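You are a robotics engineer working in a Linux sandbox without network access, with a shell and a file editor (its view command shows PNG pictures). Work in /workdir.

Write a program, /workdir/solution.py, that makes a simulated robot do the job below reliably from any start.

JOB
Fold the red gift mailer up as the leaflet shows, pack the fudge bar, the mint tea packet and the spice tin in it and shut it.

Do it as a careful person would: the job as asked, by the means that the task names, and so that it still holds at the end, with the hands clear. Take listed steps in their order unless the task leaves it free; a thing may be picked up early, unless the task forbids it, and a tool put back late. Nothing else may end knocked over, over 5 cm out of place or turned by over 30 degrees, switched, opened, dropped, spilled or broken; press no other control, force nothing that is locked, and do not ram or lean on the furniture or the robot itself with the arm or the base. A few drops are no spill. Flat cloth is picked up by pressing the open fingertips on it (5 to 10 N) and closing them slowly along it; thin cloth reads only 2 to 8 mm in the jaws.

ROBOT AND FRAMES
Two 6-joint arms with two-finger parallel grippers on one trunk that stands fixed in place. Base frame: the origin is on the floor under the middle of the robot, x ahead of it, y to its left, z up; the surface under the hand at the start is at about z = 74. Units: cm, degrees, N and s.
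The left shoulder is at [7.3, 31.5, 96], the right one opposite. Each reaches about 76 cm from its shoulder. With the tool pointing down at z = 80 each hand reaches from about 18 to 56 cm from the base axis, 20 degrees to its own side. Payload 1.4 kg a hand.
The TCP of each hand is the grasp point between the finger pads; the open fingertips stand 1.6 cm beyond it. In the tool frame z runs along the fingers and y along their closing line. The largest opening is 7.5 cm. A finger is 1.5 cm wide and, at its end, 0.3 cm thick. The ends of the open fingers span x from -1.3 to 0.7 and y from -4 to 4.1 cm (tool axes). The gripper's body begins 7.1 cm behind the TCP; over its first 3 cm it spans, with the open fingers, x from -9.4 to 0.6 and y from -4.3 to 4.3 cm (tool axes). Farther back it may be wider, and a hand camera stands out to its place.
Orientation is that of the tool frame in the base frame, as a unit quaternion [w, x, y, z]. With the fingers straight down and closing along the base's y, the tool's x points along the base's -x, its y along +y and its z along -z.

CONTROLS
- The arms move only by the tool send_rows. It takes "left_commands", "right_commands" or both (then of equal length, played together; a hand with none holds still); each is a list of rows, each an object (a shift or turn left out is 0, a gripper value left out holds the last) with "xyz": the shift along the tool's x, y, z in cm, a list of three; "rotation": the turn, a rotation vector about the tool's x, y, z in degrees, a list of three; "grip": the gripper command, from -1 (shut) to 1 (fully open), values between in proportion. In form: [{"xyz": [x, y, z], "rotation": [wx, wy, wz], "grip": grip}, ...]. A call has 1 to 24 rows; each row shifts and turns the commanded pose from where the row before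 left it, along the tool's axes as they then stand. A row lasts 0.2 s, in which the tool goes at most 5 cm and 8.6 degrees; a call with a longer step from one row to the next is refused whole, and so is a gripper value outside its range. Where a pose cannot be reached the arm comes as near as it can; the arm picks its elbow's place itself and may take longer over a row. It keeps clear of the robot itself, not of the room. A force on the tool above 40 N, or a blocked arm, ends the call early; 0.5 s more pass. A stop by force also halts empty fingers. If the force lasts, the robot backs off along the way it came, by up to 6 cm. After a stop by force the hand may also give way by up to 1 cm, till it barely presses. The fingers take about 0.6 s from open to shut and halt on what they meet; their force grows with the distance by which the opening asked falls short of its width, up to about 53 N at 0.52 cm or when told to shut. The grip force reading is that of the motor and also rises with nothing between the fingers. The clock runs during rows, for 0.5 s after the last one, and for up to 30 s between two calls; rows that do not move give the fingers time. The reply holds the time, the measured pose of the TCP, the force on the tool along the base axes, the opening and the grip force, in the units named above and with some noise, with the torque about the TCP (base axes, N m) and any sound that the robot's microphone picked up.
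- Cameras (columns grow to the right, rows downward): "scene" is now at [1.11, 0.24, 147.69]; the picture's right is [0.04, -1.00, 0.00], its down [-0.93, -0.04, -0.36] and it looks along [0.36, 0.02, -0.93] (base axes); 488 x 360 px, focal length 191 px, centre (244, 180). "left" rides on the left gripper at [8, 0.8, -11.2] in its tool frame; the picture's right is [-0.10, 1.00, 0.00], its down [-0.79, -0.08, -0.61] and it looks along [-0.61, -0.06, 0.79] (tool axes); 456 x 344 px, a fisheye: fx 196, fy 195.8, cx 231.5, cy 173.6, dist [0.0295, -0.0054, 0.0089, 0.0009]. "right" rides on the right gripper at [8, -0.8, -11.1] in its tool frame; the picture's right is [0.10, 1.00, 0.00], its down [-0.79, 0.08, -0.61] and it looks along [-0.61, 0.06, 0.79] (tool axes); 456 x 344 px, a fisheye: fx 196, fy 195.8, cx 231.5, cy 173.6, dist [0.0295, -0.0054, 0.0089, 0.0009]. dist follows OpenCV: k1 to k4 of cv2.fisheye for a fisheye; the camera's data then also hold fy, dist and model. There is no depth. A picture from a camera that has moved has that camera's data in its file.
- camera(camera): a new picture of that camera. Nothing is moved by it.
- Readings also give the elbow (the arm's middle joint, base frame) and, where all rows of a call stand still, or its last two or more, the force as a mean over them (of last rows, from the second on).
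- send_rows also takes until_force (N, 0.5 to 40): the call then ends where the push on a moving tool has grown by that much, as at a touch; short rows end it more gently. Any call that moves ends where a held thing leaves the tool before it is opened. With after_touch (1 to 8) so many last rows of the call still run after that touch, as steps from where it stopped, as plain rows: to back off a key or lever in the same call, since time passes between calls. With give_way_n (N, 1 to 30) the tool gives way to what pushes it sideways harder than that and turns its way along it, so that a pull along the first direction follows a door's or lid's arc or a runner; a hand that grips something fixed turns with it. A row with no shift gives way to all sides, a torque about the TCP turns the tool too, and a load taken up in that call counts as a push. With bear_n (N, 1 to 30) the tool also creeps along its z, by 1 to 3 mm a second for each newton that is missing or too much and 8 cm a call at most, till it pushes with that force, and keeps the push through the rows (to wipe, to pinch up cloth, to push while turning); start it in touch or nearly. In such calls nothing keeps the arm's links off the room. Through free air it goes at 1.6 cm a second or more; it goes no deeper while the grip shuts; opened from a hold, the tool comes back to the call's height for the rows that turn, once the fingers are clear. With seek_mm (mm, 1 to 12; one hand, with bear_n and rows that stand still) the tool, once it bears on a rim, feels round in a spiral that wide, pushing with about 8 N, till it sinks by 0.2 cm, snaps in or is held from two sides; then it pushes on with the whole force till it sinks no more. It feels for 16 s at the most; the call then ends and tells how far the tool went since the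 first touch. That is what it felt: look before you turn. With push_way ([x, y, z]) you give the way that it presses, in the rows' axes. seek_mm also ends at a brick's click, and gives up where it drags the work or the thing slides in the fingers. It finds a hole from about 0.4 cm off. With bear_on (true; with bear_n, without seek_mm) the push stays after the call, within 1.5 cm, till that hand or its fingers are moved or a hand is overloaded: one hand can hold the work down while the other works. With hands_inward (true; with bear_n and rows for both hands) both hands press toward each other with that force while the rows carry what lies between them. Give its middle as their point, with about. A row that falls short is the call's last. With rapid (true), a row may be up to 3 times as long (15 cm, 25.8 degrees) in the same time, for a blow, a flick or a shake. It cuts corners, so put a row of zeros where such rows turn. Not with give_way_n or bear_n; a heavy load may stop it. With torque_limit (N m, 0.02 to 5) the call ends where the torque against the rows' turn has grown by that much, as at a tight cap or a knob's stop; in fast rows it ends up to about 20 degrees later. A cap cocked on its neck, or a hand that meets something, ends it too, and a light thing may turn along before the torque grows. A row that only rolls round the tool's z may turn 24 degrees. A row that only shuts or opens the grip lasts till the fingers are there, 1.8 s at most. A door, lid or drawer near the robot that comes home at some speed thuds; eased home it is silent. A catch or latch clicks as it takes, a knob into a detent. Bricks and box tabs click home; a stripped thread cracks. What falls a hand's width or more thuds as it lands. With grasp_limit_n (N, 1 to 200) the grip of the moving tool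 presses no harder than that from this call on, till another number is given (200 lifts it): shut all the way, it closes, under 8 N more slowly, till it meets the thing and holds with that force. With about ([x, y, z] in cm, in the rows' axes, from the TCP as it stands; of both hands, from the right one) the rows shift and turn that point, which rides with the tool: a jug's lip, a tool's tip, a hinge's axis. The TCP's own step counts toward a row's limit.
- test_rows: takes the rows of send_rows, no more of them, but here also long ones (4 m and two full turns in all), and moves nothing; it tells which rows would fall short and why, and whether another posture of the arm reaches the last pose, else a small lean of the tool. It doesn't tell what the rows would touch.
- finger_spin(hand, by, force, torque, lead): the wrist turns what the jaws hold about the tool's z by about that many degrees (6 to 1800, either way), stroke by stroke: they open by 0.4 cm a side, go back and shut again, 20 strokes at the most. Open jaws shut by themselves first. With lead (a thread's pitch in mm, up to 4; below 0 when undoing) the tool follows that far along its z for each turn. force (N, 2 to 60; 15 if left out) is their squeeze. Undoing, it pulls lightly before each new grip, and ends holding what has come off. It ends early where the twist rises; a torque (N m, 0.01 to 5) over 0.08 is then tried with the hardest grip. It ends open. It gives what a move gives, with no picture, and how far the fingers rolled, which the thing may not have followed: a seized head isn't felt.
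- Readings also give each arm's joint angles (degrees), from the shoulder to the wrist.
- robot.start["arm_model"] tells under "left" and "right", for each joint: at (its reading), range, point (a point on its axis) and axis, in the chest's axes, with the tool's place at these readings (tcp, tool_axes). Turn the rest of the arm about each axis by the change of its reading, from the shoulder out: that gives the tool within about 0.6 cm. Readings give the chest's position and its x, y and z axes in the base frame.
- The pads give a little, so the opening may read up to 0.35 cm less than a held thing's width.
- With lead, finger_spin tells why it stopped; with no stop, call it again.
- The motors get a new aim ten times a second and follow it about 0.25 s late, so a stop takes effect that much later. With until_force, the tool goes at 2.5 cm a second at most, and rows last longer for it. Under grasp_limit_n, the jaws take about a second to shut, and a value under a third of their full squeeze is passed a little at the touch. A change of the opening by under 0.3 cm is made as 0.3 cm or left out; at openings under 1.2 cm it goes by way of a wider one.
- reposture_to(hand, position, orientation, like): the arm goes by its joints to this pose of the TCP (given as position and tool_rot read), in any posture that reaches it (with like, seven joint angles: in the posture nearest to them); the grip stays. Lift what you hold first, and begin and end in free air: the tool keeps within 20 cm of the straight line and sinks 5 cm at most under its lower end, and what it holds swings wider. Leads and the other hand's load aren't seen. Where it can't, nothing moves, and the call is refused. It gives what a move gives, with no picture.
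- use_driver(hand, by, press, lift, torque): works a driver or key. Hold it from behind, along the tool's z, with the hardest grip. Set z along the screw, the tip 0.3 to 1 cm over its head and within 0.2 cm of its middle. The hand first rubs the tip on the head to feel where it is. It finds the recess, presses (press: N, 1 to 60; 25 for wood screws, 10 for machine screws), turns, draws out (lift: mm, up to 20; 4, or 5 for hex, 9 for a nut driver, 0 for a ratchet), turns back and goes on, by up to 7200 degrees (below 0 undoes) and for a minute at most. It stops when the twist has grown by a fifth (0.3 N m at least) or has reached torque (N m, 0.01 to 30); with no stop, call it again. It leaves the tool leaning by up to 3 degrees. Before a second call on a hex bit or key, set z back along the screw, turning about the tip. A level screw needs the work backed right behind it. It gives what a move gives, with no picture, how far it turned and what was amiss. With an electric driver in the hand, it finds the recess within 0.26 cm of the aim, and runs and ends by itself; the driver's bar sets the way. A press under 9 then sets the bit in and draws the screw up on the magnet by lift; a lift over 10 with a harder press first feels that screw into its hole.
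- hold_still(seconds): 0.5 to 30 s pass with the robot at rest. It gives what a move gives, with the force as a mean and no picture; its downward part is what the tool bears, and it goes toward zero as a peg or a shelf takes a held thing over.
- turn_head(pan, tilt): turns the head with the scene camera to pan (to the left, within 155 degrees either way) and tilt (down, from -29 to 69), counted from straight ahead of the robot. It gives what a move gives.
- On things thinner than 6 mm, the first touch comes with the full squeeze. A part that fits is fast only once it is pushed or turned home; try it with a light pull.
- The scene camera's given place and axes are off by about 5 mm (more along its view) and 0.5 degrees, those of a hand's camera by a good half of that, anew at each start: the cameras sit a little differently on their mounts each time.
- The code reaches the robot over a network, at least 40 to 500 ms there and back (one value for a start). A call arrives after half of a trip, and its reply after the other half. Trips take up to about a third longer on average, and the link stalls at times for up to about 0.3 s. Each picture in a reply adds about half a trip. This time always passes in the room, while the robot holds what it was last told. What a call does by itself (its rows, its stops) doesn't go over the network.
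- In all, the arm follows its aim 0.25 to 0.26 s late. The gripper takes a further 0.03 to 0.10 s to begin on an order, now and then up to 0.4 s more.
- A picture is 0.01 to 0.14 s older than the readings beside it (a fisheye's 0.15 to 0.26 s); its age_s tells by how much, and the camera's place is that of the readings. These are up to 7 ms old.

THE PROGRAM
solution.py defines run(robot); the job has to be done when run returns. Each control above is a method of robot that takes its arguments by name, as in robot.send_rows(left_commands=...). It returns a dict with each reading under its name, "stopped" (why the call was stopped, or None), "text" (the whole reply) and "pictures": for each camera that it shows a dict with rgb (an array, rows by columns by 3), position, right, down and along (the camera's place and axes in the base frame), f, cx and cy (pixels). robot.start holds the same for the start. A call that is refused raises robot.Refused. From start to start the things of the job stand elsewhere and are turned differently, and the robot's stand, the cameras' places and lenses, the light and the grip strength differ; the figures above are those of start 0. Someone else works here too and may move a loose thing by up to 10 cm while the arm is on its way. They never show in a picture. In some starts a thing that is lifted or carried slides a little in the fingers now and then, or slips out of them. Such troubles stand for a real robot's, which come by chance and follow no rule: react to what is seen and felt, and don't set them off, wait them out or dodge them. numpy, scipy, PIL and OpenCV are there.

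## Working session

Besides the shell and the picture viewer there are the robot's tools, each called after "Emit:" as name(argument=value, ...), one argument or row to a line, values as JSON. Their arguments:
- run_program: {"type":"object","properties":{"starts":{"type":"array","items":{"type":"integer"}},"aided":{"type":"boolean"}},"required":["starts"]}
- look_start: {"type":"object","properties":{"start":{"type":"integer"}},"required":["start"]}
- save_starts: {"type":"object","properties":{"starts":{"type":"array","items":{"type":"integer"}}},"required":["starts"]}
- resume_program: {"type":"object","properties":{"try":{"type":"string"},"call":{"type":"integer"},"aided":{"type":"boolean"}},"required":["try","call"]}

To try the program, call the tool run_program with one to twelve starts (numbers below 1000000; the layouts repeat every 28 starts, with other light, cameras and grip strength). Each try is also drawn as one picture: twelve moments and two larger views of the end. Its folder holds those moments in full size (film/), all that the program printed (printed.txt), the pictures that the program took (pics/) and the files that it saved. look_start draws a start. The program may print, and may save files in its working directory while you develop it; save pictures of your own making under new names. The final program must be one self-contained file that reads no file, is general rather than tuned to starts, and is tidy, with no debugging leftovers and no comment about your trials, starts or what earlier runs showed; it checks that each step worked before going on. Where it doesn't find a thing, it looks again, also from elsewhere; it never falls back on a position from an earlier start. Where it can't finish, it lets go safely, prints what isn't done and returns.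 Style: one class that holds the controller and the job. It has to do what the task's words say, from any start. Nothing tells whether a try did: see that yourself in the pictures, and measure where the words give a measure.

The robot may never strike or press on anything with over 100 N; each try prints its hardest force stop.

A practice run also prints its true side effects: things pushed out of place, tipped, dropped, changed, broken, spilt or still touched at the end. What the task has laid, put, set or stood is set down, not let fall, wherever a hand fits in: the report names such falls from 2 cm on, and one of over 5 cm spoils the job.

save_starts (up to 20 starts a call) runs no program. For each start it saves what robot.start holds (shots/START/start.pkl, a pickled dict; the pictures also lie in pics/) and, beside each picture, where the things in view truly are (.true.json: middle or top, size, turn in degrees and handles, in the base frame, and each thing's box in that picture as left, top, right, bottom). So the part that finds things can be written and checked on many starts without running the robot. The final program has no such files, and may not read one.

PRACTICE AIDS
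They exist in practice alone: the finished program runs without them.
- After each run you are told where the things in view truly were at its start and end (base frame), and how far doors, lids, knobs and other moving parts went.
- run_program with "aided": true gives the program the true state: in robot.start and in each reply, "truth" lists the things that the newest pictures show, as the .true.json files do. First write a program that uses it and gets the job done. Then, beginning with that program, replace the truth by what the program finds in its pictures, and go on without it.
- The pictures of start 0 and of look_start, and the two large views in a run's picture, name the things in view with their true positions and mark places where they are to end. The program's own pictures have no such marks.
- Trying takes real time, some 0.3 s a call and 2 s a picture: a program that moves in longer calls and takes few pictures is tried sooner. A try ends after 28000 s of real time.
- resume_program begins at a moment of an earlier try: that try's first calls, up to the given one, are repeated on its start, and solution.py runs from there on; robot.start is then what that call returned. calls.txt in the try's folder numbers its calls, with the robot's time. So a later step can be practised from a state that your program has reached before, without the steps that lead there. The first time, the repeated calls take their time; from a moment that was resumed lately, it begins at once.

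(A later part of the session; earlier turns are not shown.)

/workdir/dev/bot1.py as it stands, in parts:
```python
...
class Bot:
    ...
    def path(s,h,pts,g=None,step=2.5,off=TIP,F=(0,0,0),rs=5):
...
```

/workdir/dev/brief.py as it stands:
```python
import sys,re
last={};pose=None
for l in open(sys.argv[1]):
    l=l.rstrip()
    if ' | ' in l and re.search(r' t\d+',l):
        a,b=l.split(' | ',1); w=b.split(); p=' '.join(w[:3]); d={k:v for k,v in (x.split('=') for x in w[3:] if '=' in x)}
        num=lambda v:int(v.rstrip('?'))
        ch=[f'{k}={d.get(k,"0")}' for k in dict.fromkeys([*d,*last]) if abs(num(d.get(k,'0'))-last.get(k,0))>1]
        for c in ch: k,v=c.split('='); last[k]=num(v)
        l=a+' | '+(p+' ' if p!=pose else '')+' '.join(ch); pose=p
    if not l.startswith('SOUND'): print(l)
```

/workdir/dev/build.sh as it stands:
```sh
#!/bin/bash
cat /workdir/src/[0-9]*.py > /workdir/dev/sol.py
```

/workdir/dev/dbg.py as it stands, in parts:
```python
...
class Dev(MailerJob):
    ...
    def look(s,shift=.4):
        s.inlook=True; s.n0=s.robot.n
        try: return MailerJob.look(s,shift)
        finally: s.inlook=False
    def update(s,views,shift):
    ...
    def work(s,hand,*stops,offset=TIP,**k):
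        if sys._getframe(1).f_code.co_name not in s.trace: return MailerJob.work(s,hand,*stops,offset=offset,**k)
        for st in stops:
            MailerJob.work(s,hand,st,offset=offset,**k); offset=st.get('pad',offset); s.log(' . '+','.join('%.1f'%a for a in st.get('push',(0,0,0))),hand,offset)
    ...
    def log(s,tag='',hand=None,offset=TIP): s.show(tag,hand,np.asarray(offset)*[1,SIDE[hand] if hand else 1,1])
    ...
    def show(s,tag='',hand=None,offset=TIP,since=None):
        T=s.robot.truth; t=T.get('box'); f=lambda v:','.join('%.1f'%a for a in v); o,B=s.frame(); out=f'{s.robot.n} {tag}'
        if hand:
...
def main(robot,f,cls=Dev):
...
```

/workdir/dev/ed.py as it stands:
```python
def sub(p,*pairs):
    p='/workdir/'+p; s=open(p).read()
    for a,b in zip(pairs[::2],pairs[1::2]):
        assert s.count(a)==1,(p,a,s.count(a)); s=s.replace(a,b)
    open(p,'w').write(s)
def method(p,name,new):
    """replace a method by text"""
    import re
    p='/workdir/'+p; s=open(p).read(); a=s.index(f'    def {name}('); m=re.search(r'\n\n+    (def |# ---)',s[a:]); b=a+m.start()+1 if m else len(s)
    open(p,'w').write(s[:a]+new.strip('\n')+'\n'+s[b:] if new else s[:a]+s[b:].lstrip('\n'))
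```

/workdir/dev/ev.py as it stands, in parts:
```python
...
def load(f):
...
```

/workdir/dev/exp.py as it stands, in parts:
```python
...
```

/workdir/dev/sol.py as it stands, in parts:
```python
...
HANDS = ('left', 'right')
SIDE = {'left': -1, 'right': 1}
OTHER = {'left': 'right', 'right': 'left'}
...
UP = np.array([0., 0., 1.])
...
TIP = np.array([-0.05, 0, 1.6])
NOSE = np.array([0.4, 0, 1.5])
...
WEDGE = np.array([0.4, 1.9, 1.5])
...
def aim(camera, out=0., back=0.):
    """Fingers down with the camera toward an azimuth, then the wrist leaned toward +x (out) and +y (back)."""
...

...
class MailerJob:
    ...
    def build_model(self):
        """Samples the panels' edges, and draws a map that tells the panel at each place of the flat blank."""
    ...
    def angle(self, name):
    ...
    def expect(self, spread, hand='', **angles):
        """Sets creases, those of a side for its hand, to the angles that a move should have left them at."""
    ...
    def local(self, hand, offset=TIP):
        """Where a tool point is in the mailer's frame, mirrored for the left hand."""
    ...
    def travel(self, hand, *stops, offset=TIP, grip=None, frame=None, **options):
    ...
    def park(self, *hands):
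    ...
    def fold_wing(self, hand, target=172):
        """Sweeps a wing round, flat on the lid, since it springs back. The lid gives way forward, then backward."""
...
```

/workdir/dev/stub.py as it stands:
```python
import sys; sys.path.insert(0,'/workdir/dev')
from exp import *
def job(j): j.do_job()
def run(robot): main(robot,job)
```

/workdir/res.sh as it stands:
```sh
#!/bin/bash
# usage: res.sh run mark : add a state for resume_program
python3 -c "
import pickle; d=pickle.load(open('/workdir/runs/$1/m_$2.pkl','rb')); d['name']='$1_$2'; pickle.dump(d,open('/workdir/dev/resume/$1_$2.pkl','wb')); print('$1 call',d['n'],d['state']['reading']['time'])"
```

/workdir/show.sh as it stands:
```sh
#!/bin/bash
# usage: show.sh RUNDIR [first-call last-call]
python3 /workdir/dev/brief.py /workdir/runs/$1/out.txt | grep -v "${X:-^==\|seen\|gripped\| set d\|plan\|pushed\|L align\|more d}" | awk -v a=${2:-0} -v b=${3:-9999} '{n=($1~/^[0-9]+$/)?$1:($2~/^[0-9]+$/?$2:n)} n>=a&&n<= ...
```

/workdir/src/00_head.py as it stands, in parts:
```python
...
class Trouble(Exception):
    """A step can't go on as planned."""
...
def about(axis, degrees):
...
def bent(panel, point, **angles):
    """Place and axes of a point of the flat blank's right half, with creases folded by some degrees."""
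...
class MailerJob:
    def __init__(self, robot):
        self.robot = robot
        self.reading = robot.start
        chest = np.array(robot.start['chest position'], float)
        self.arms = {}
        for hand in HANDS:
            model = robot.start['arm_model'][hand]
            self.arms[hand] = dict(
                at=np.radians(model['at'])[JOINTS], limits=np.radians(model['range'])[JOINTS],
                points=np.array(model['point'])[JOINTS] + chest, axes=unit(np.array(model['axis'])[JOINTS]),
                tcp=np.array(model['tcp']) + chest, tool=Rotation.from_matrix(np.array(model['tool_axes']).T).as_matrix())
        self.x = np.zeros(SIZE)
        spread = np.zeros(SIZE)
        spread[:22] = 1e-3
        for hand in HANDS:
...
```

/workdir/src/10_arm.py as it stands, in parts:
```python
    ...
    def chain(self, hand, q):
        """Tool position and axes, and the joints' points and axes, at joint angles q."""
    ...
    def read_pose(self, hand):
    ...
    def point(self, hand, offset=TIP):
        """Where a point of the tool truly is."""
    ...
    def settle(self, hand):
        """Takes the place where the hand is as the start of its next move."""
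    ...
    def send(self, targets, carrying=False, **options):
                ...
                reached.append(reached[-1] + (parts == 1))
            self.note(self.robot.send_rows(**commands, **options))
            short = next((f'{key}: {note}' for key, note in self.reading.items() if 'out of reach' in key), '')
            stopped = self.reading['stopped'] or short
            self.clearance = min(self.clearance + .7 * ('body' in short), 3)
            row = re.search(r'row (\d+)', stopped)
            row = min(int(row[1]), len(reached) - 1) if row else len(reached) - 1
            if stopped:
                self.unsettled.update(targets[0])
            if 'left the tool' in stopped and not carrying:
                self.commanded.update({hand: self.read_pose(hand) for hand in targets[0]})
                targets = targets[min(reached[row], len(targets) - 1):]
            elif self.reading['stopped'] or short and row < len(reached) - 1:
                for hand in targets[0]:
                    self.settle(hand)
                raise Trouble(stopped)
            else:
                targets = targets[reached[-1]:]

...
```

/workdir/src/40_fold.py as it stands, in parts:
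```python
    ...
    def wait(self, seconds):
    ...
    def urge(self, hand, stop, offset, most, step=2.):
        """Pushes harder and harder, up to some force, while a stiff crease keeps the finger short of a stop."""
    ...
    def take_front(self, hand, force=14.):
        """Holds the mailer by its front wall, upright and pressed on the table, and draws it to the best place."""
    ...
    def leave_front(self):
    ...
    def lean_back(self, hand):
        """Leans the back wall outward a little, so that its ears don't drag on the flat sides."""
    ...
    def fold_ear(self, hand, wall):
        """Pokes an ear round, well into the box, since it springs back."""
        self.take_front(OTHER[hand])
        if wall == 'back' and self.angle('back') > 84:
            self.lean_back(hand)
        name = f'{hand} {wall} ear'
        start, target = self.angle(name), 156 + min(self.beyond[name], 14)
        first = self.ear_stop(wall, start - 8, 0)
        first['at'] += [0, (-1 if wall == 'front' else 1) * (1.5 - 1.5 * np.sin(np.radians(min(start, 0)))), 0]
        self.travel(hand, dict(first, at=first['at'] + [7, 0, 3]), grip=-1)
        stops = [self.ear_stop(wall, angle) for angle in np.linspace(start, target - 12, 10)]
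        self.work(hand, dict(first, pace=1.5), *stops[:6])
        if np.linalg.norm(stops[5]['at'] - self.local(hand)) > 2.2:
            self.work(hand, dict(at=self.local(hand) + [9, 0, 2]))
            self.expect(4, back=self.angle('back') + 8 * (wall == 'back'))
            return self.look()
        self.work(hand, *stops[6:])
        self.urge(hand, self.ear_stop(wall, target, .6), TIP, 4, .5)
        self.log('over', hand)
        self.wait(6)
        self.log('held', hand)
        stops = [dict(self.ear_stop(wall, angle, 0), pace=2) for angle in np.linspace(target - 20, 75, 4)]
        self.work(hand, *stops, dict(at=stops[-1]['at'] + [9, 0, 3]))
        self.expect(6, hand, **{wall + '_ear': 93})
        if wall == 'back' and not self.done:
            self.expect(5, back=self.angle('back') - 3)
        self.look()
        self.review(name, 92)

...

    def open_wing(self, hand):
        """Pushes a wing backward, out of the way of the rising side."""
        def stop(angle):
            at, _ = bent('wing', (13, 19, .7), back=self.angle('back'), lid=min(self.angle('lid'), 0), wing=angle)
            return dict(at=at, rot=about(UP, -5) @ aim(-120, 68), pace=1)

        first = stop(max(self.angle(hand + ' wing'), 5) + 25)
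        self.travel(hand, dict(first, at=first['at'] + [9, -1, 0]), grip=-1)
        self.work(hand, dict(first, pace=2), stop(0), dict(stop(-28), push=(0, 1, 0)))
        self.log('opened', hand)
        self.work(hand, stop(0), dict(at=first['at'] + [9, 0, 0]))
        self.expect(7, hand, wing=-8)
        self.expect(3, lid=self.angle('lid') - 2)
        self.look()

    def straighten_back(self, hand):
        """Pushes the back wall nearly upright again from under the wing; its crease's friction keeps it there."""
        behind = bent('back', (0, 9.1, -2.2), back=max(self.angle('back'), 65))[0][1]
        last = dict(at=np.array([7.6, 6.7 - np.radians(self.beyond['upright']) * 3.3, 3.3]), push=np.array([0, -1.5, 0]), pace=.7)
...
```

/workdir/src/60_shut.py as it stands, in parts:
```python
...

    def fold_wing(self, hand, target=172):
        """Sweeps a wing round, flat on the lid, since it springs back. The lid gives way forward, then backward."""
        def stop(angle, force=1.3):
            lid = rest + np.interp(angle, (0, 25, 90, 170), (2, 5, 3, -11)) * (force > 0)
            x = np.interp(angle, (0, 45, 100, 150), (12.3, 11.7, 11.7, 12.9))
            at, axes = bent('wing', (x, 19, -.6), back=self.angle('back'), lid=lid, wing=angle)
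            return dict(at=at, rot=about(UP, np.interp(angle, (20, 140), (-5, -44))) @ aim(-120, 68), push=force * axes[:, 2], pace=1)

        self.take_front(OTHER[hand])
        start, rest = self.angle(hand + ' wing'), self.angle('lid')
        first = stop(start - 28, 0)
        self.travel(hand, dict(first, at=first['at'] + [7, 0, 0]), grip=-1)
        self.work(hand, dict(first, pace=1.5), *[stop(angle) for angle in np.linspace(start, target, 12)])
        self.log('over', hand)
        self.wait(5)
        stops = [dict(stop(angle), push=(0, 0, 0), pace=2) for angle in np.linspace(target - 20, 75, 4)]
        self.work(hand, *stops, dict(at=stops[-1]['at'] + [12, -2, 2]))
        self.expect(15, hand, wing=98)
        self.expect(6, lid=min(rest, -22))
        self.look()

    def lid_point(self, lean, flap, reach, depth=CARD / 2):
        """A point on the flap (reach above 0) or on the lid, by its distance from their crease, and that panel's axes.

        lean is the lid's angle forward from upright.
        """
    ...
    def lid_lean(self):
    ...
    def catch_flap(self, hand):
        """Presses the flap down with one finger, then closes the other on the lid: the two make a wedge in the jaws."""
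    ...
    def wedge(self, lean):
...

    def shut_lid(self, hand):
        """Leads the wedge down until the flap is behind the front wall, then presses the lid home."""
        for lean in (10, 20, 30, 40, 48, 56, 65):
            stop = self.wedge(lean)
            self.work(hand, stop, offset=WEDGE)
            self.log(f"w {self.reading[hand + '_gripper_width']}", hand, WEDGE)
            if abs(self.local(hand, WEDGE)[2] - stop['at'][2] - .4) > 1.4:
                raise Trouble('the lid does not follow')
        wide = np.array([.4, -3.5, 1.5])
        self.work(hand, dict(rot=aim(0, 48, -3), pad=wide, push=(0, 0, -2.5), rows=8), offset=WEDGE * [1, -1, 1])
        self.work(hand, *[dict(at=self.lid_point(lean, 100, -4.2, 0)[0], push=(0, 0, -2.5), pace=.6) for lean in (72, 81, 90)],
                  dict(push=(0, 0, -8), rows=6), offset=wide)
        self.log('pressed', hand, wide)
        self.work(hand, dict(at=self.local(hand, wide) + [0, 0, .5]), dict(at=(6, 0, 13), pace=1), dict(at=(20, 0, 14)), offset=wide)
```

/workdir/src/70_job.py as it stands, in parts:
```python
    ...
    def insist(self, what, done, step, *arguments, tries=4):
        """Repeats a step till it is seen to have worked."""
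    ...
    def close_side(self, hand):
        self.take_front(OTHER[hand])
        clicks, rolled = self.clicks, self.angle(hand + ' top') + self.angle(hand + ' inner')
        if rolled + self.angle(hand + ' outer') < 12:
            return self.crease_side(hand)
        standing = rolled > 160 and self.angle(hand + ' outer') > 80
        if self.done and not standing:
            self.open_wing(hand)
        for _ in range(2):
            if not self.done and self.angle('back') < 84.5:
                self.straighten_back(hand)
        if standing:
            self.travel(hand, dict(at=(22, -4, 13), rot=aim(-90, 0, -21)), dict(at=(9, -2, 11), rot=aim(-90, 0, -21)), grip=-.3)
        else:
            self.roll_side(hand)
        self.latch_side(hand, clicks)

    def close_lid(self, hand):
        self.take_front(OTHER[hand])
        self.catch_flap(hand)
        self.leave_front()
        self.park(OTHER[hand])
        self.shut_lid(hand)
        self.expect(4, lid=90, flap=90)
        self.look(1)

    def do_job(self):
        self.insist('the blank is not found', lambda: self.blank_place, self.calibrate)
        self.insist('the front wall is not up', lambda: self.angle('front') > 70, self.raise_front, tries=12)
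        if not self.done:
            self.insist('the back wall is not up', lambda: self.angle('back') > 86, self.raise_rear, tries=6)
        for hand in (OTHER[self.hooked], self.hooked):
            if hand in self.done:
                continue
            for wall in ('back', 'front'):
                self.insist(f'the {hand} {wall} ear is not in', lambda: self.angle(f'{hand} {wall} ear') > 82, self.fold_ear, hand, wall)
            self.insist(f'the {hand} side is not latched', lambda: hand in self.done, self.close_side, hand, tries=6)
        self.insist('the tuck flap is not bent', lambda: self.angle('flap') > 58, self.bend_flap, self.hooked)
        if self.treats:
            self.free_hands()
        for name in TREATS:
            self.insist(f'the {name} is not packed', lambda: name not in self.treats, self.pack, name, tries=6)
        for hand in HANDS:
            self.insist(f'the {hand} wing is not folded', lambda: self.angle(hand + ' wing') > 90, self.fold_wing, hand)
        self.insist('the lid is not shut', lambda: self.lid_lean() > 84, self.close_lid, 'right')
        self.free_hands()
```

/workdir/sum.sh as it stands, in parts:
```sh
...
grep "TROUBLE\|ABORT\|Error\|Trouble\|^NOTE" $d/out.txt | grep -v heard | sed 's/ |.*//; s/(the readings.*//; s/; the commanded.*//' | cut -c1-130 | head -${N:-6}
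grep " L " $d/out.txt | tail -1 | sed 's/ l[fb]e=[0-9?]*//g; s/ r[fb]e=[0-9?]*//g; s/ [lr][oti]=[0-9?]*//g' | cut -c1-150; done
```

```bash
cd /workdir; ./res.sh 094_start14 476; ./res.sh 094_start12 443; ./res.sh 094_start17 514; cat > solution.py <<'E'
import sys; sys.path.insert(0,'/workdir/dev')
from exp import *
def job(j):
    src=getattr(j,'src','')
    if '14' in src:
        j.trace=('fold_wing',); j.fold_wing('right')
    elif src: j.look()
    else:
        j.park(*HANDS)
        for i in range(4):
            p=j.point('left'); 
            r=j.robot.send_rows(left_commands=[dict(xyz=[0,0,3])]*10,until_force=3); print(r['stopped'],r['right_position'])
            r=j.robot.send_rows(left_commands=[dict(xyz=[0,0,-2])]*2,right_commands=[dict(xyz=[0,0,2]),dict(xyz=[0,0,0])])
            r=j.robot.send_rows(right_commands=[dict(xyz=[0,0,-2]),dict(xyz=[0,0,0])]); print(r['right_position'])
def run(robot): main(robot,job)
E
```

```text
094_start14 call 476 832.0
094_start12 call 443 839.9
094_start17 call 514 972.4
```

Emit:
run_program(
  starts=[0],
  aided=true,
)

```text
start 0: the program ran to its end; ended at 19 s after 13 calls; force stops 0; side effects: none; picture: runs/095_start0/film.png
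truly, at the start (base frame, cm): red gift mailer middle [32.0, 9.2, 74.1], turned -108.0 degrees; fudge bar middle [42.1, 36.6, 74.9], turned 139.0 degrees; red gift mailer inside top [32.4, 9.0, 74.3], turned -108.0 degrees; mint tea packet middle [54.6, 30.0, 74.9], turned -149.0 degrees; spice tin middle [58.2, -20.1, 74.9], turned -178.0 degrees; red gift mailer right outer wall middle [28.0, -3.2, 74.1], turned to -0.0 degrees (shut 90.0, open 0.0); red gift mailer right wall top middle [26.8, -7.0, 74.1], turned to 0.0 degrees (shut 90.0, open 0.0); red gift mailer right inner wall middle [25.6, -10.7, 74.1], turned to 0.0 degrees (shut 90.0, open 0.0); red gift mailer right front ear middle [19.7, 1.0, 74.1], turned to -0.0 degrees (shut 90.0, open 0.0); red gift mailer right back ear middle [37.2, -4.6, 74.1], turned to 0.0 degrees (shut 90.0, open 0.0); red gift mailer front wall middle [23.2, 12.0, 74.1], turned to -0.0 degrees (shut 90.0, open 0.0); red gift mailer back wall middle [40.9, 6.3, 74.1], turned to -0.0 degrees (shut 90.0, open 0.0); red gift mailer right lid wing middle [46.2, -6.9, 74.1], turned to 0.0 degrees (shut 90.0, open 0.0); red gift mailer lid middle [49.6, 3.5, 74.1], turned to -0.0 degrees (shut 90.0, open 0.0); red gift mailer left front ear middle [26.8, 22.9, 74.1], turned to -0.0 degrees (shut 90.0, open 0.0); red gift mailer left outer wall middle [36.0, 21.5, 74.1], turned to -0.0 degrees (shut 90.0, open 0.0)
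truly, at the end (base frame, cm): red gift mailer middle [32.0, 9.2, 74.1], turned -108.0 degrees; fudge bar middle [42.1, 36.6, 74.9], turned 139.0 degrees; red gift mailer inside top [32.4, 9.0, 74.3], turned -108.0 degrees; mint tea packet middle [54.6, 30.0, 74.9], turned -149.0 degrees; spice tin middle [58.2, -20.1, 74.9], turned -178.0 degrees; red gift mailer left inner wall middle [38.5, 29.1, 74.1], turned to 0.0 degrees (shut 90.0, open 0.0); red gift mailer right inner wall middle [25.6, -10.7, 74.1], turned to 0.0 degrees (shut 90.0, open 0.0); red gift mailer left front ear middle [26.8, 22.9, 74.1], turned to -0.0 degrees (shut 90.0, open 0.0); red gift mailer left wall top middle [37.2, 25.3, 74.1], turned to 0.0 degrees (shut 90.0, open 0.0); red gift mailer right wall top middle [26.8, -7.0, 74.1], turned to 0.0 degrees (shut 90.0, open 0.0); red gift mailer left outer wall middle [36.0, 21.5, 74.1], turned to -0.0 degrees (shut 90.0, open 0.0); red gift mailer right back ear middle [37.2, -4.6, 74.1], turned to 0.0 degrees (shut 90.0, open 0.0); red gift mailer right outer wall middle [28.0, -3.2, 74.1], turned to -0.0 degrees (shut 90.0, open 0.0); red gift mailer right lid wing middle [46.2, -6.9, 74.1], turned to 0.0 degrees (shut 90.0, open 0.0); red gift mailer left back ear middle [44.3, 17.3, 74.1], turned to 0.0 degrees (shut 90.0, open 0.0); red gift mailer front wall middle [23.2, 12.0, 74.1], turned to -0.0 degrees (shut 90.0, open 0.0)
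truly, parts that move: red gift mailer right outer wall turns from 90 (shut) to 0 (open) degrees: -0 at the start, -0 to -0 on the way, -0 at the end; red gift mailer right wall top turns from 90 (shut) to 0 (open) degrees: 0 at the start, 0 to 0 on the way, 0 at the end; red gift mailer right inner wall turns from 90 (shut) to 0 (open) degrees: 0 at the start, 0 to 0 on the way, 0 at the end; red gift mailer right front ear turns from 90 (shut) to 0 (open) degrees: -0 at the start, -0 to -0 on the way, -0 at the end; red gift mailer right back ear turns from 90 (shut) to 0 (open) degrees: 0 at the start, 0 to 0 on the way, 0 at the end; red gift mailer front wall turns from 90 (shut) to 0 (open) degrees: -0 at the start, -0 to -0 on the way, -0 at the end; red gift mailer back wall turns from 90 (shut) to 0 (open) degrees: -0 at the start, -0 to -0 on the way, -0 at the end; red gift mailer right lid wing turns from 90 (shut) to 0 (open) degrees: 0 at the start, 0 to 0 on the way, 0 at the end
```

```bash
cd /workdir; cat runs/095*/out.txt | cut -c1-200
```

```text
STOP 2 stopped in row 2 (left hand): the force on the tool changed  [-1.9, -2.1, -2.3] [-0.4, -0.5, 0.0]
stopped in row 2 (left hand): the force on the tool changed by as much as was asked; the commanded pose now lies on the row's line, as far along as the tool got [28.56, -44.33, 92.58]
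[28.44, -44.23, 92.18]
STOP 5 stopped in row 1 (left hand): the force on the tool changed  [-0.8, -1.1, -1.5] [-0.5, 1.0, 0.3]
stopped in row 1 (left hand): the force on the tool changed by as much as was asked; the commanded pose now lies on the row's line, as far along as the tool got [28.43, -44.19, 92.18]
[28.22, -44.05, 91.78]
STOP 8 stopped in row 1 (left hand): the force on the tool changed  [2.4, 1.6, -0.7] [0.6, -0.1, -0.3]
stopped in row 1 (left hand): the force on the tool changed by as much as was asked; the commanded pose now lies on the row's line, as far along as the tool got [28.21, -44.0, 91.76]
[28.09, -43.82, 91.23]
STOP 11 stopped in row 1 (left hand): the force on the tool changed  [0.2, 0.4, -1.9] [0.0, -0.7, -0.2]
stopped in row 1 (left hand): the force on the tool changed by as much as was asked; the commanded pose now lies on the row's line, as far along as the tool got [28.06, -43.78, 91.23]
NOTE 12 left hand out of reach, approached as far as the arm can row 2 (row 2: joint 4 at its end (1 is at the shoulder); short by 0.5 cm and 0.0 degrees)
[27.74, -43.54, 90.65]
== end call 13 t=3.5
```

```bash
cd /workdir; python3 - <<'E'
import sys; sys.path.insert(0,'/workdir/dev')
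from ed import *
sub('src/10_arm.py',"self.unsettled.update(targets[0])","self.unsettled.update(HANDS)",
"self.read_pose(hand) for hand in targets[0]})","self.read_pose(hand) for hand in HANDS})",
"""                for hand in targets[0]:
                    self.settle(hand)""","""                for hand in HANDS:
                    self.settle(hand)""")
E
bash dev/build.sh
```

```text
(no output)
```

Emit:
resume_program(
  try="094_start14",
  call=476,
  aided=true,
)

```text
start 14: the program ran to its end; ended at 884 s after 38 calls; force stops 0; side effects: treats front is still touched; treats flap is still touched; picture: runs/096_start14/film.png
truly, at the start (base frame, cm): red gift mailer middle [35.0, 14.7, 74.1], turned -106.0 degrees; fudge bar middle [50.7, 35.3, 74.9], turned 100.0 degrees; red gift mailer inside top [35.4, 14.6, 74.3], turned -106.0 degrees; mint tea packet middle [60.4, 35.7, 74.9], turned -116.0 degrees; spice tin middle [54.7, -12.0, 74.9], turned -172.0 degrees; red gift mailer right wall top middle [30.4, -1.6, 74.1], turned to 0.0 degrees (shut 90.0, open 0.0); red gift mailer left front ear middle [29.3, 28.3, 74.1], turned to -0.0 degrees (shut 90.0, open 0.0); red gift mailer right outer wall middle [31.5, 2.2, 74.1], turned to -0.0 degrees (shut 90.0, open 0.0); red gift mailer right front ear middle [23.1, 6.1, 74.1], turned to -0.0 degrees (shut 90.0, open 0.0); red gift mailer right inner wall middle [29.3, -5.4, 74.1], turned to 0.0 degrees (shut 90.0, open 0.0); red gift mailer left outer wall middle [38.5, 27.3, 74.1], turned to -0.0 degrees (shut 90.0, open 0.0); red gift mailer front wall middle [26.1, 17.3, 74.1], turned to -0.0 degrees (shut 90.0, open 0.0); red gift mailer left wall top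 middle [39.6, 31.1, 74.1], turned to 0.0 degrees (shut 90.0, open 0.0); red gift mailer right back ear middle [40.7, 1.2, 74.1], turned to 0.0 degrees (shut 90.0, open 0.0); red gift mailer left inner wall middle [40.7, 34.9, 74.1], turned to 0.0 degrees (shut 90.0, open 0.0); red gift mailer left back ear middle [46.9, 23.3, 74.1], turned to 0.0 degrees (shut 90.0, open 0.0)
truly, at the end (base frame, cm): red gift mailer middle [39.7, 0.5, 74.1], turned -87.0 degrees; fudge bar middle [40.5, 3.4, 75.2], turned 2.0 degrees; mint tea packet middle [38.9, -2.7, 75.2], turned -179.0 degrees; spice tin middle [40.0, 0.4, 77.0], turned -178.0 degrees; red gift mailer front wall middle [34.1, 0.2, 77.8], turned to 91.0 degrees (shut 90.0, open 0.0); red gift mailer left inner wall middle [39.2, 9.1, 78.0], turned to 98.6 degrees (shut 90.0, open 0.0); red gift mailer left outer wall middle [39.2, 9.8, 77.8], turned to 89.7 degrees (shut 90.0, open 0.0); red gift mailer left wall top middle [39.2, 9.5, 81.5], turned to 80.8 degrees (shut 90.0, open 0.0); red gift mailer back wall middle [45.2, 0.7, 77.8], turned to 91.0 degrees (shut 90.0, open 0.0); red gift mailer left lid wing middle [42.6, 8.4, 87.1], turned to 98.2 degrees (shut 90.0, open 0.0); red gift mailer right lid wing middle [44.6, -9.7, 87.0], turned to 35.8 degrees (shut 90.0, open 0.0); red gift mailer right inner wall middle [40.1, -8.2, 78.0], turned to 99.0 degrees (shut 90.0, open 0.0); red gift mailer lid middle [45.7, 0.8, 86.9], turned to -6.3 degrees (shut 90.0, open 0.0); red gift mailer right wall top middle [40.1, -8.5, 81.5], turned to 80.4 degrees (shut 90.0, open 0.0); red gift mailer right outer wall middle [40.1, -8.9, 77.8], turned to 89.7 degrees (shut 90.0, open 0.0); red gift mailer tuck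 flap middle [43.1, 0.6, 93.6], turned to 73.0 degrees (shut 90.0, open 0.0)
truly, parts that move: red gift mailer right wall top turns from 90 (shut) to 0 (open) degrees: 0 at the start, -0.4 to 98.3 on the way, 80.4 at the end; red gift mailer left front ear turns from 90 (shut) to 0 (open) degrees: -0 at the start, -10.2 to 156 on the way, 89.5 at the end; red gift mailer right outer wall turns from 90 (shut) to 0 (open) degrees: -0 at the start, -1.4 to 90.4 on the way, 89.7 at the end; red gift mailer right front ear turns from 90 (shut) to 0 (open) degrees: -0 at the start, -10.2 to 157.7 on the way, 89.5 at the end; red gift mailer right inner wall turns from 90 (shut) to 0 (open) degrees: 0 at the start, 0 to 109.4 on the way, 99 at the end; red gift mailer left outer wall turns from 90 (shut) to 0 (open) degrees: -0 at the start, -0 to 90.4 on the way, 89.7 at the end; red gift mailer front wall turns from 90 (shut) to 0 (open) degrees: -0 at the start, -0 to 140.1 on the way, 91 at the end; red gift mailer left wall top turns from 90 (shut) to 0 (open) degrees: 0 at the start, -0.2 to 98.8 on the way, 80.8 at the end
```

Emit:
resume_program(
  try="094_start12",
  call=443,
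  aided=true,
)

```text
start 12: the program ran to its end; ended at 844 s after 4 calls; force stops 0; side effects: treats front is still touched; picture: runs/097_start12/film.png
truly, at the start (base frame, cm): red gift mailer middle [42.2, 1.8, 74.1], turned -96.0 degrees; fudge bar middle [56.1, 19.9, 74.9], turned 15.0 degrees; red gift mailer inside top [42.6, 1.8, 74.3], turned -96.0 degrees; mint tea packet middle [46.1, 33.8, 74.9], turned 78.0 degrees; spice tin middle [44.4, -36.0, 74.9], turned -123.0 degrees; red gift mailer right front ear middle [31.9, -8.7, 74.1], turned to -0.0 degrees (shut 90.0, open 0.0); red gift mailer right wall top middle [40.5, -15.1, 74.1], turned to 0.0 degrees (shut 90.0, open 0.0); red gift mailer right outer wall middle [40.9, -11.1, 74.1], turned to -0.0 degrees (shut 90.0, open 0.0); red gift mailer right inner wall middle [40.1, -19.0, 74.1], turned to 0.0 degrees (shut 90.0, open 0.0); red gift mailer front wall middle [33.0, 2.8, 74.1], turned to -0.0 degrees (shut 90.0, open 0.0); red gift mailer right back ear middle [50.1, -10.6, 74.1], turned to 0.0 degrees (shut 90.0, open 0.0); red gift mailer back wall middle [51.5, 0.8, 74.1], turned to -0.0 degrees (shut 90.0, open 0.0); red gift mailer left front ear middle [34.3, 14.2, 74.1], turned to -0.0 degrees (shut 90.0, open 0.0); red gift mailer right lid wing middle [59.4, -11.0, 74.1], turned to 0.0 degrees (shut 90.0, open 0.0); red gift mailer left outer wall middle [43.6, 14.7, 74.1], turned to -0.0 degrees (shut 90.0, open 0.0); red gift mailer lid middle [60.6, -0.1, 74.1], turned to -0.0 degrees (shut 90.0, open 0.0)
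truly, at the end (base frame, cm): red gift mailer middle [39.8, -0.1, 74.1], turned -89.0 degrees; red gift mailer inside top [40.2, -0.1, 74.3], turned -89.0 degrees; mint tea packet middle [51.5, 43.7, 74.9], turned 17.0 degrees; spice tin middle [47.9, -41.4, 74.9], turned -123.0 degrees; red gift mailer front wall middle [34.2, -0.2, 77.8], turned to 91.0 degrees (shut 90.0, open 0.0); red gift mailer left inner wall middle [39.7, 8.5, 78.0], turned to 99.2 degrees (shut 90.0, open 0.0); red gift mailer left outer wall middle [39.7, 9.2, 77.8], turned to 89.7 degrees (shut 90.0, open 0.0); red gift mailer left wall top middle [39.7, 8.9, 81.5], turned to 80.2 degrees (shut 90.0, open 0.0); red gift mailer left back ear middle [42.9, 8.9, 77.7], turned to 89.5 degrees (shut 90.0, open 0.0); red gift mailer back wall middle [45.5, -0.1, 77.8], turned to 88.5 degrees (shut 90.0, open 0.0); red gift mailer right inner wall middle [40.0, -20.9, 75.3], turned to 15.8 degrees (shut 90.0, open 0.0); red gift mailer right front ear middle [36.8, -8.9, 77.6], turned to 95.4 degrees (shut 90.0, open 0.0); red gift mailer lid middle [45.0, -0.1, 86.9], turned to 8.3 degrees (shut 90.0, open 0.0); red gift mailer left lid wing middle [44.8, 10.8, 86.8], turned to 0.3 degrees (shut 90.0, open 0.0); red gift mailer right back ear middle [43.1, -9.1, 77.7], turned to 89.5 degrees (shut 90.0, open 0.0); red gift mailer right wall top middle [40.0, -17.1, 74.2], turned to 2.6 degrees (shut 90.0, open 0.0)
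truly, parts that move: red gift mailer right front ear turns from 90 (shut) to 0 (open) degrees: -0 at the start, -8.7 to 161 on the way, 95.4 at the end; red gift mailer right wall top turns from 90 (shut) to 0 (open) degrees: 0 at the start, -1 to 15 on the way, 2.6 at the end; red gift mailer right outer wall turns from 90 (shut) to 0 (open) degrees: -0 at the start, -0 to 3.1 on the way, -0 at the end; red gift mailer right inner wall turns from 90 (shut) to 0 (open) degrees: 0 at the start, -0.9 to 35.1 on the way, 15.8 at the end; red gift mailer front wall turns from 90 (shut) to 0 (open) degrees: -0 at the start, -0 to 139.3 on the way, 91 at the end; red gift mailer right back ear turns from 90 (shut) to 0 (open) degrees: 0 at the start, -40.3 to 152 on the way, 89.5 at the end; red gift mailer back wall turns from 90 (shut) to 0 (open) degrees: -0 at the start, -0 to 151.6 on the way, 88.5 at the end; red gift mailer left front ear turns from 90 (shut) to 0 (open) degrees: -0 at the start, -8.7 to 160.1 on the way, 89.5 at the end
```

```bash
cd /workdir; ls -ld --time-style=full-iso runs/09[6-9]*; X=zzz ./show.sh 096_start14 | sed 's/ l[fb]e=[0-9?]*//g; s/ r[fb]e=[0-9?]*//g; s/ [lr][oti]=[0-9?]*//g'
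```

```text
drwxr-xr-x 4 agent agent 4096 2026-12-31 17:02:08.485841563 +0000 runs/096_start14
drwxr-xr-x 4 agent agent 4096 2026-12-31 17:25:53.141893633 +0000 runs/097_start12
484 L take_front<fold_wing [] | 39.6,0.1,74.1 -89 t0 front=91 back=89 lid=-28 flap=73 lw=98
490 L take_front<fold_wing [] | 39.4,0.1,74.1 -89 t0 
490 front held 0.21 d -3.3,-5.7,4.2 at -3.6,-5.6,4.0 F -2,1,16 | 
492  . 0.0,-0.0,0.0 d 11.5,10.7,11.5 at 11.3,10.4,11.3 F 3,8,-3 | 39.5,0.1,74.1 -89 t0 
493  . -0.0,-1.2,0.6 d 12.3,8.9,12.5 at 12.1,8.8,12.4 F 2,8,-4 | 39.5,0.1,74.2 -89 t0 lid=-22 rw=5
494  . -0.4,-1.1,0.5 d 12.1,7.8,13.1 at 12.0,7.5,12.8 F 3,6,-4 | back=91 lid=-16 rw=10
495  . -0.7,-1.0,0.4 d 11.7,6.8,13.5 at 11.9,6.6,13.1 F 4,7,-4 | lid=-11 rw=14
496  . -1.0,-0.8,0.4 d 11.1,6.2,13.8 at 11.4,6.2,13.5 F 4,7,-4 | 39.4,0.1,74.2 -89 t0 lid=-9 rw=20
497  . -1.2,-0.5,0.3 d 10.5,5.6,14.1 at 10.9,6.0,13.7 F 4,7,-5 | rw=27
498  . -1.3,-0.2,0.1 d 9.6,5.1,14.3 at 10.4,5.9,13.9 F 3,6,-3 | rw=35
499  . -1.3,0.1,-0.0 d 8.7,5.0,14.4 at 9.7,6.3,14.0 F 5,8,-5 | rw=39
500  . -1.2,0.4,-0.2 d 7.7,5.2,14.6 at 9.1,6.6,14.0 F 6,6,-4 | 39.5,0.1,74.2 -89 t0 rw=46
501  . -1.1,0.6,-0.4 d 6.4,5.5,14.6 at 8.3,7.2,14.0 F 7,6,-4 | 39.5,0.1,74.2 -88 t0 rw=53
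502  . -0.8,0.8,-0.6 d 5.2,6.1,14.4 at 7.6,8.1,14.0 F 9,1,4 | 39.8,0.5,74.1 -86 t0 rw=61
503  . -0.5,0.9,-0.7 d 4.2,7.1,13.8 at 7.1,9.7,13.6 F 11,-3,5 | 40.0,0.7,74.2 -85 t0 lid=-19 rw=64
504  . -0.2,1.0,-0.8 d 3.6,8.3,13.0 at 6.8,11.2,13.1 F 10,-2,5 | 40.1,0.7,74.1 -84 t0 back=89 lid=-27
504 over d 3.6,8.3,13.0 at 6.8,11.2,13.1 F 10,-2,5 | 
506  . 0.0,0.0,0.0 d 4.4,6.8,14.0 at 6.8,9.1,13.7 F 2,5,-6 | 40.1,0.8,74.2 -84 t0 back=91 lid=-11
507  . 0.0,0.0,0.0 d 6.3,5.5,14.6 at 7.4,6.8,13.8 F -1,6,-5 | 39.8,0.5,74.2 -86 t0 lid=2 rw=54
508  . 0.0,0.0,0.0 d 8.3,5.1,14.5 at 8.6,6.3,14.6 F 0,-4,3 | 39.7,0.5,74.2 -87 t0 rw=42 lid=0
509  . 0.0,0.0,0.0 d 9.8,5.2,14.3 at 9.8,6.2,14.4 F -3,-4,3 | 39.7,0.5,74.1 -87 t0 lid=-6 rw=37
510  . 0.0,0.0,0.0 d 21.8,3.2,16.3 at 22.0,4.1,16.1 F -3,-4,2 | 
514 L fold_wing<job [] | 
== end call 514 t=883.3
```

```bash
cd /workdir; python3 - <<'E'
import sys; sys.path.insert(0,'/workdir/dev')
from ed import *
method('src/60_shut.py','fold_wing','''    def fold_wing(self, hand, target=172):
        """Sweeps a wing round, flat on the lid, since it springs back. The lid gives way forward, then backward."""
        def stop(angle, force=1.3):
            lid = np.interp(angle, (0, 25, 90, 170), (rest + 4, forward, forward, min(rest, -26) - 11)) if force else rest
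            at, axes = bent('wing', (np.interp(angle, (100, 150), (12.4, 12.9)), 19, -.6), back=self.angle('back'), lid=lid, wing=angle)
            return dict(at=at, rot=about(UP, np.interp(angle, (20, 140), (-5, -44))) @ aim(-120, 68), push=force * axes[:, 2], pace=1)

        self.take_front(OTHER[hand])
        start, rest = self.angle(hand + ' wing'), self.angle('lid')
        forward = min(rest + 14, max(rest + 6, -8))
        first, stops = stop(start - 28, 0), [stop(angle) for angle in np.linspace(start, target, 12)]
        self.travel(hand, dict(first, at=first['at'] + [7, 0, 0]), grip=-1)
        self.work(hand, dict(first, pace=1.5), *stops[:8])
        self.log('half', hand)
        if self.lag(hand) < 1.8:
            self.work(hand, *stops[8:])
            self.urge(hand, stops[-1], TIP, 3, .5)
            self.log('over', hand)
            self.wait(5)
            self.work(hand, *[dict(stop(angle, 0), pace=2) for angle in np.linspace(target - 20, 75, 4)])
        self.work(hand, dict(at=self.local(hand) + [12, -2, 2]))
        self.expect(15, hand, wing=98)
        self.expect(8, lid=-24)
        self.look()
''')
method('src/40_fold.py','check','''    def lag(self, hand, offset=TIP):
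        """How far card keeps a finger from where it was sent."""
        offset = np.asarray(offset) * [1, SIDE[hand], 1]
        p, rot = self.chain(hand, self.goal[hand])[:2]
        return np.linalg.norm(p + rot @ offset - self.point(hand, offset))

    def check(self, hand, offset, most):
        if self.lag(hand, offset) > most:
            raise Trouble(f'the {hand} hand is caught')
''')
sub('src/40_fold.py',"if np.linalg.norm(stops[5]['at'] - self.local(hand)) > 2.2:","if self.lag(hand) > 2.2:",
"""        self.log('held', hand)
        stops = [dict(self.ear_stop""","""        self.log('held', hand)
        short = max(self.lag(hand) - 1, 0)
        stops = [dict(self.ear_stop""",
"self.expect(6, hand, **{wall + '_ear': 93})","self.expect(6 + 4 * short, hand, **{wall + '_ear': max(93 - 25 * short, 50)})")
method('src/40_fold.py','open_wing','''    def open_wing(self, hand):
        """Pushes a wing and then the lid backward, out of the way of the rising side."""
        def stop(x, lid, wing, force=0.):
            at, _ = bent('wing', (x, 19, .7), back=self.angle('back'), lid=lid, wing=wing)
            return dict(at=at, rot=about(UP, -5 if x > 9 else -15) @ aim(-120, 68), push=(0, force, 0), pace=1)

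        lid = self.angle('lid')
        first = stop(13, lid, max(self.angle(hand + ' wing'), 5) + 25)
        self.travel(hand, dict(first, at=first['at'] + [9, -1, 0]), grip=-1)
        self.work(hand, dict(first, pace=2), stop(13, lid, 0), stop(13, min(lid, 0), -28, 1))
        self.log('opened', hand)
        self.work(hand, stop(12, lid + 6, 0), stop(7.2, lid + 6, 0), stop(7.2, -14, 0, 2.5))
        self.log('leaned', hand)
        self.work(hand, stop(7.2, 12, 0), dict(at=first['at'] + [9, 0, 0]))
        self.expect(7, hand, wing=-8)
        self.expect(5, lid=-5)
        self.look()
''')
sub('src/70_job.py',"""        for _ in range(2):
            if not self.done and self.angle('back') < 84.5:
                self.straighten_back(hand)
""","""        for _ in range(0 if self.done else 4):
            if self.angle('back') < 84.5:
                self.straighten_back(hand)
            elif self.lid_lean() > 7 and self.angle('back') > 88.5 and not standing:
                self.lean_back(hand)
""")
method('src/60_shut.py','shut_lid','''    def shut_lid(self, hand):
        """Leads the wedge down until the flap is behind the front wall, then lets go of it and pushes the lid on."""
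        for lean in (10, 20, 30, 40, 48, 56, 65):
            stop = self.wedge(lean)
            self.work(hand, stop, offset=WEDGE)
            self.log(f"w {self.reading[hand + '_gripper_width']}", hand, WEDGE)
            if self.local(hand, WEDGE)[2] > stop['at'][2] + 1.8:
                self.expect(12, lid=30, flap=85)
                raise Trouble('the lid does not follow')
        wide = np.array([.4, -3.5, 1.5])
        self.work(hand, dict(rot=aim(0, 48, -3), pad=wide, push=(0, 0, -2.5), rows=8), offset=WEDGE * [1, -1, 1])
        self.work(hand, *[dict(at=self.lid_point(lean, 100, -4.2, 0)[0], push=(0, 0, -2.5), pace=.6) for lean in (72, 81, 90)],
                  dict(push=(0, 0, -6), rows=4), offset=wide)
        self.log('pushed', hand, wide)
        self.work(hand, dict(at=self.local(hand, wide) + [0, 0, .5]), dict(at=(4, -1, 13), pace=1), offset=wide)

    def press_lid(self, hand):
        """Presses the lid home near its front edge."""
        last = dict(at=np.array([0, -3.4, 7.4]), push=-4 * UP, pace=.6)
        self.travel(hand, dict(at=(0, -3, 14), rot=aim(0, 35)), offset=NOSE, grip=-1)
        self.work(hand, dict(at=(0, -3.2, 10.5), pace=1.5), last, offset=NOSE)
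        self.log('touched', hand, NOSE)
        self.urge(hand, last, NOSE, 18, 3)
        self.log(f'pressed {np.linalg.norm(self.force[hand]):.0f}', hand, NOSE)
        self.wait(3)
        self.work(hand, dict(at=self.local(hand, NOSE) + [0, 0, .5]), dict(at=(3, -3, 13), pace=1), offset=NOSE)
        self.travel(hand, dict(at=(17, -4, 12), rot=aim(0, 45)), grip=1)
        self.expect(7, lid=87, flap=92)
        self.look(1)
''')
method('src/70_job.py','close_lid','''    def close_lid(self, hand):
        if self.lid_lean() < 62:
            self.take_front(OTHER[hand])
            self.catch_flap(hand)
            self.leave_front()
            self.park(OTHER[hand])
            self.shut_lid(hand)
        self.press_lid(hand)
''')
sub('src/70_job.py',"lambda: self.lid_lean() > 84","lambda: self.lid_lean() > 86")
E
bash dev/build.sh; cat > solution.py <<'E'
import sys; sys.path.insert(0,'/workdir/dev')
from exp import *
def job(j):
    j.trace=('fold_wing','open_wing'); j.do_job() if '14' in j.src else j.insist('side',lambda:'right' in j.done,j.close_side,'right')
def run(robot): main(robot,job)
E
cat > f.sh <<'E'
#!/bin/bash
# usage: f.sh RUNDIR [first last] : the log without the side walls' angles
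X=${X:-zzz} ./show.sh "$@" | sed 's/ l[fb]e=[0-9?]*//g; s/ r[fb]e=[0-9?]*//g; s/ [lr][oti]=[0-9?]*//g'
E
chmod +x f.sh
```

```text
(no output)
```

```bash
cd /workdir; cat > dev/dry.py <<'E'
import sys; sys.path.insert(0,'/workdir/dev')
from dbg import *
class Dry(MailerJob):
    """kinematic dry run from a mark"""
    def __init__(s,f):
        s.__dict__.update(pickle.load(open(f,'rb'))['state']); s.build_model(); s.rows=0; s.reading=dict(s.reading); s.worst=9
    def joints(s,h): return s.goal[h]
    def send(s,targets,**k):
        s.rows+=len(targets)
    def command(s,h,q,f,o):
        s.worst=min(s.worst,np.abs(s.arms[h]['limits']-q[:,None]).min()); return MailerJob.command(s,h,q,f,o)
    def wait(s,t): pass
    def anchor(s,h): pass
    def look(s,*a): print('look rows',s.rows,'limit margin %.0f'%np.degrees(s.worst)); s.worst=9
    def log(s,tag='',hand=None,offset=TIP): print(tag,np.round(s.local(hand,offset),1) if hand else '')
if __name__=='__main__':
    j=Dry('runs/094_start14/m_476.pkl'); j.fold_wing('right'); j.fold_wing('left'); j.close_lid('right')
    j=Dry('runs/094_start12/m_443.pkl'); j.open_wing('right'); j.take_front('right'); j.open_wing('left')
E
python3 dev/dry.py 2>&1 | tail -50 | tr '\n' ';'
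```

```text
look rows 40 limit margin 25;look rows 56 limit margin 46;front held 0.0 [ 3.2 -5.9  4.2];half [ 7.5  3.8 14.7];over [ 3.6  8.5 12.9];look rows 111 limit margin 9;look rows 151 limit margin 25;look rows 167 limit margin 44;front held 0.24 [ 3.2 -5.9  4.2];half [ 4.7  5.5 14.3];over [ 3.6  8.  13.2];look rows 212 limit margin 8;look rows 252 limit margin 25;look rows 268 limit margin 46;front held 0.0 [ 3.2 -5.9  4.2];w 0.24 [ 3.5  2.6 16.6];w 0.24 [ 3.5  0.7 15.7];w 0.24 [ 3.5 -0.7 14.7];w 0.24 [ 3.5 -1.9 13.5];w 0.24 [ 3.5 -2.8 12.2];w 0.24 [ 3.5 -3.4 11. ];w 0.24 [ 3.5 -3.8  9.7];w 0.24 [ 3.5 -4.   8.2];pushed [ 3.5 -1.2  7.6];touched [ 0.  -3.4  7.4];pressed 4 [ 0.  -3.4  7.4];look rows 402 limit margin 8;opened [12.7  7.6 13.5];leaned [ 7.2  6.8 13.4];look rows 47 limit margin 20;look rows 87 limit margin 25;look rows 103 limit margin 42;front held 7.48 [ 3.2 -5.8  4.2];opened [12.7  8.1 13.3];leaned [ 7.2  6.8 13.4];look rows 148 limit margin 20;
```

```bash
cd /workdir; cp dev/stub.py solution.py
```

```text
(no output)
```

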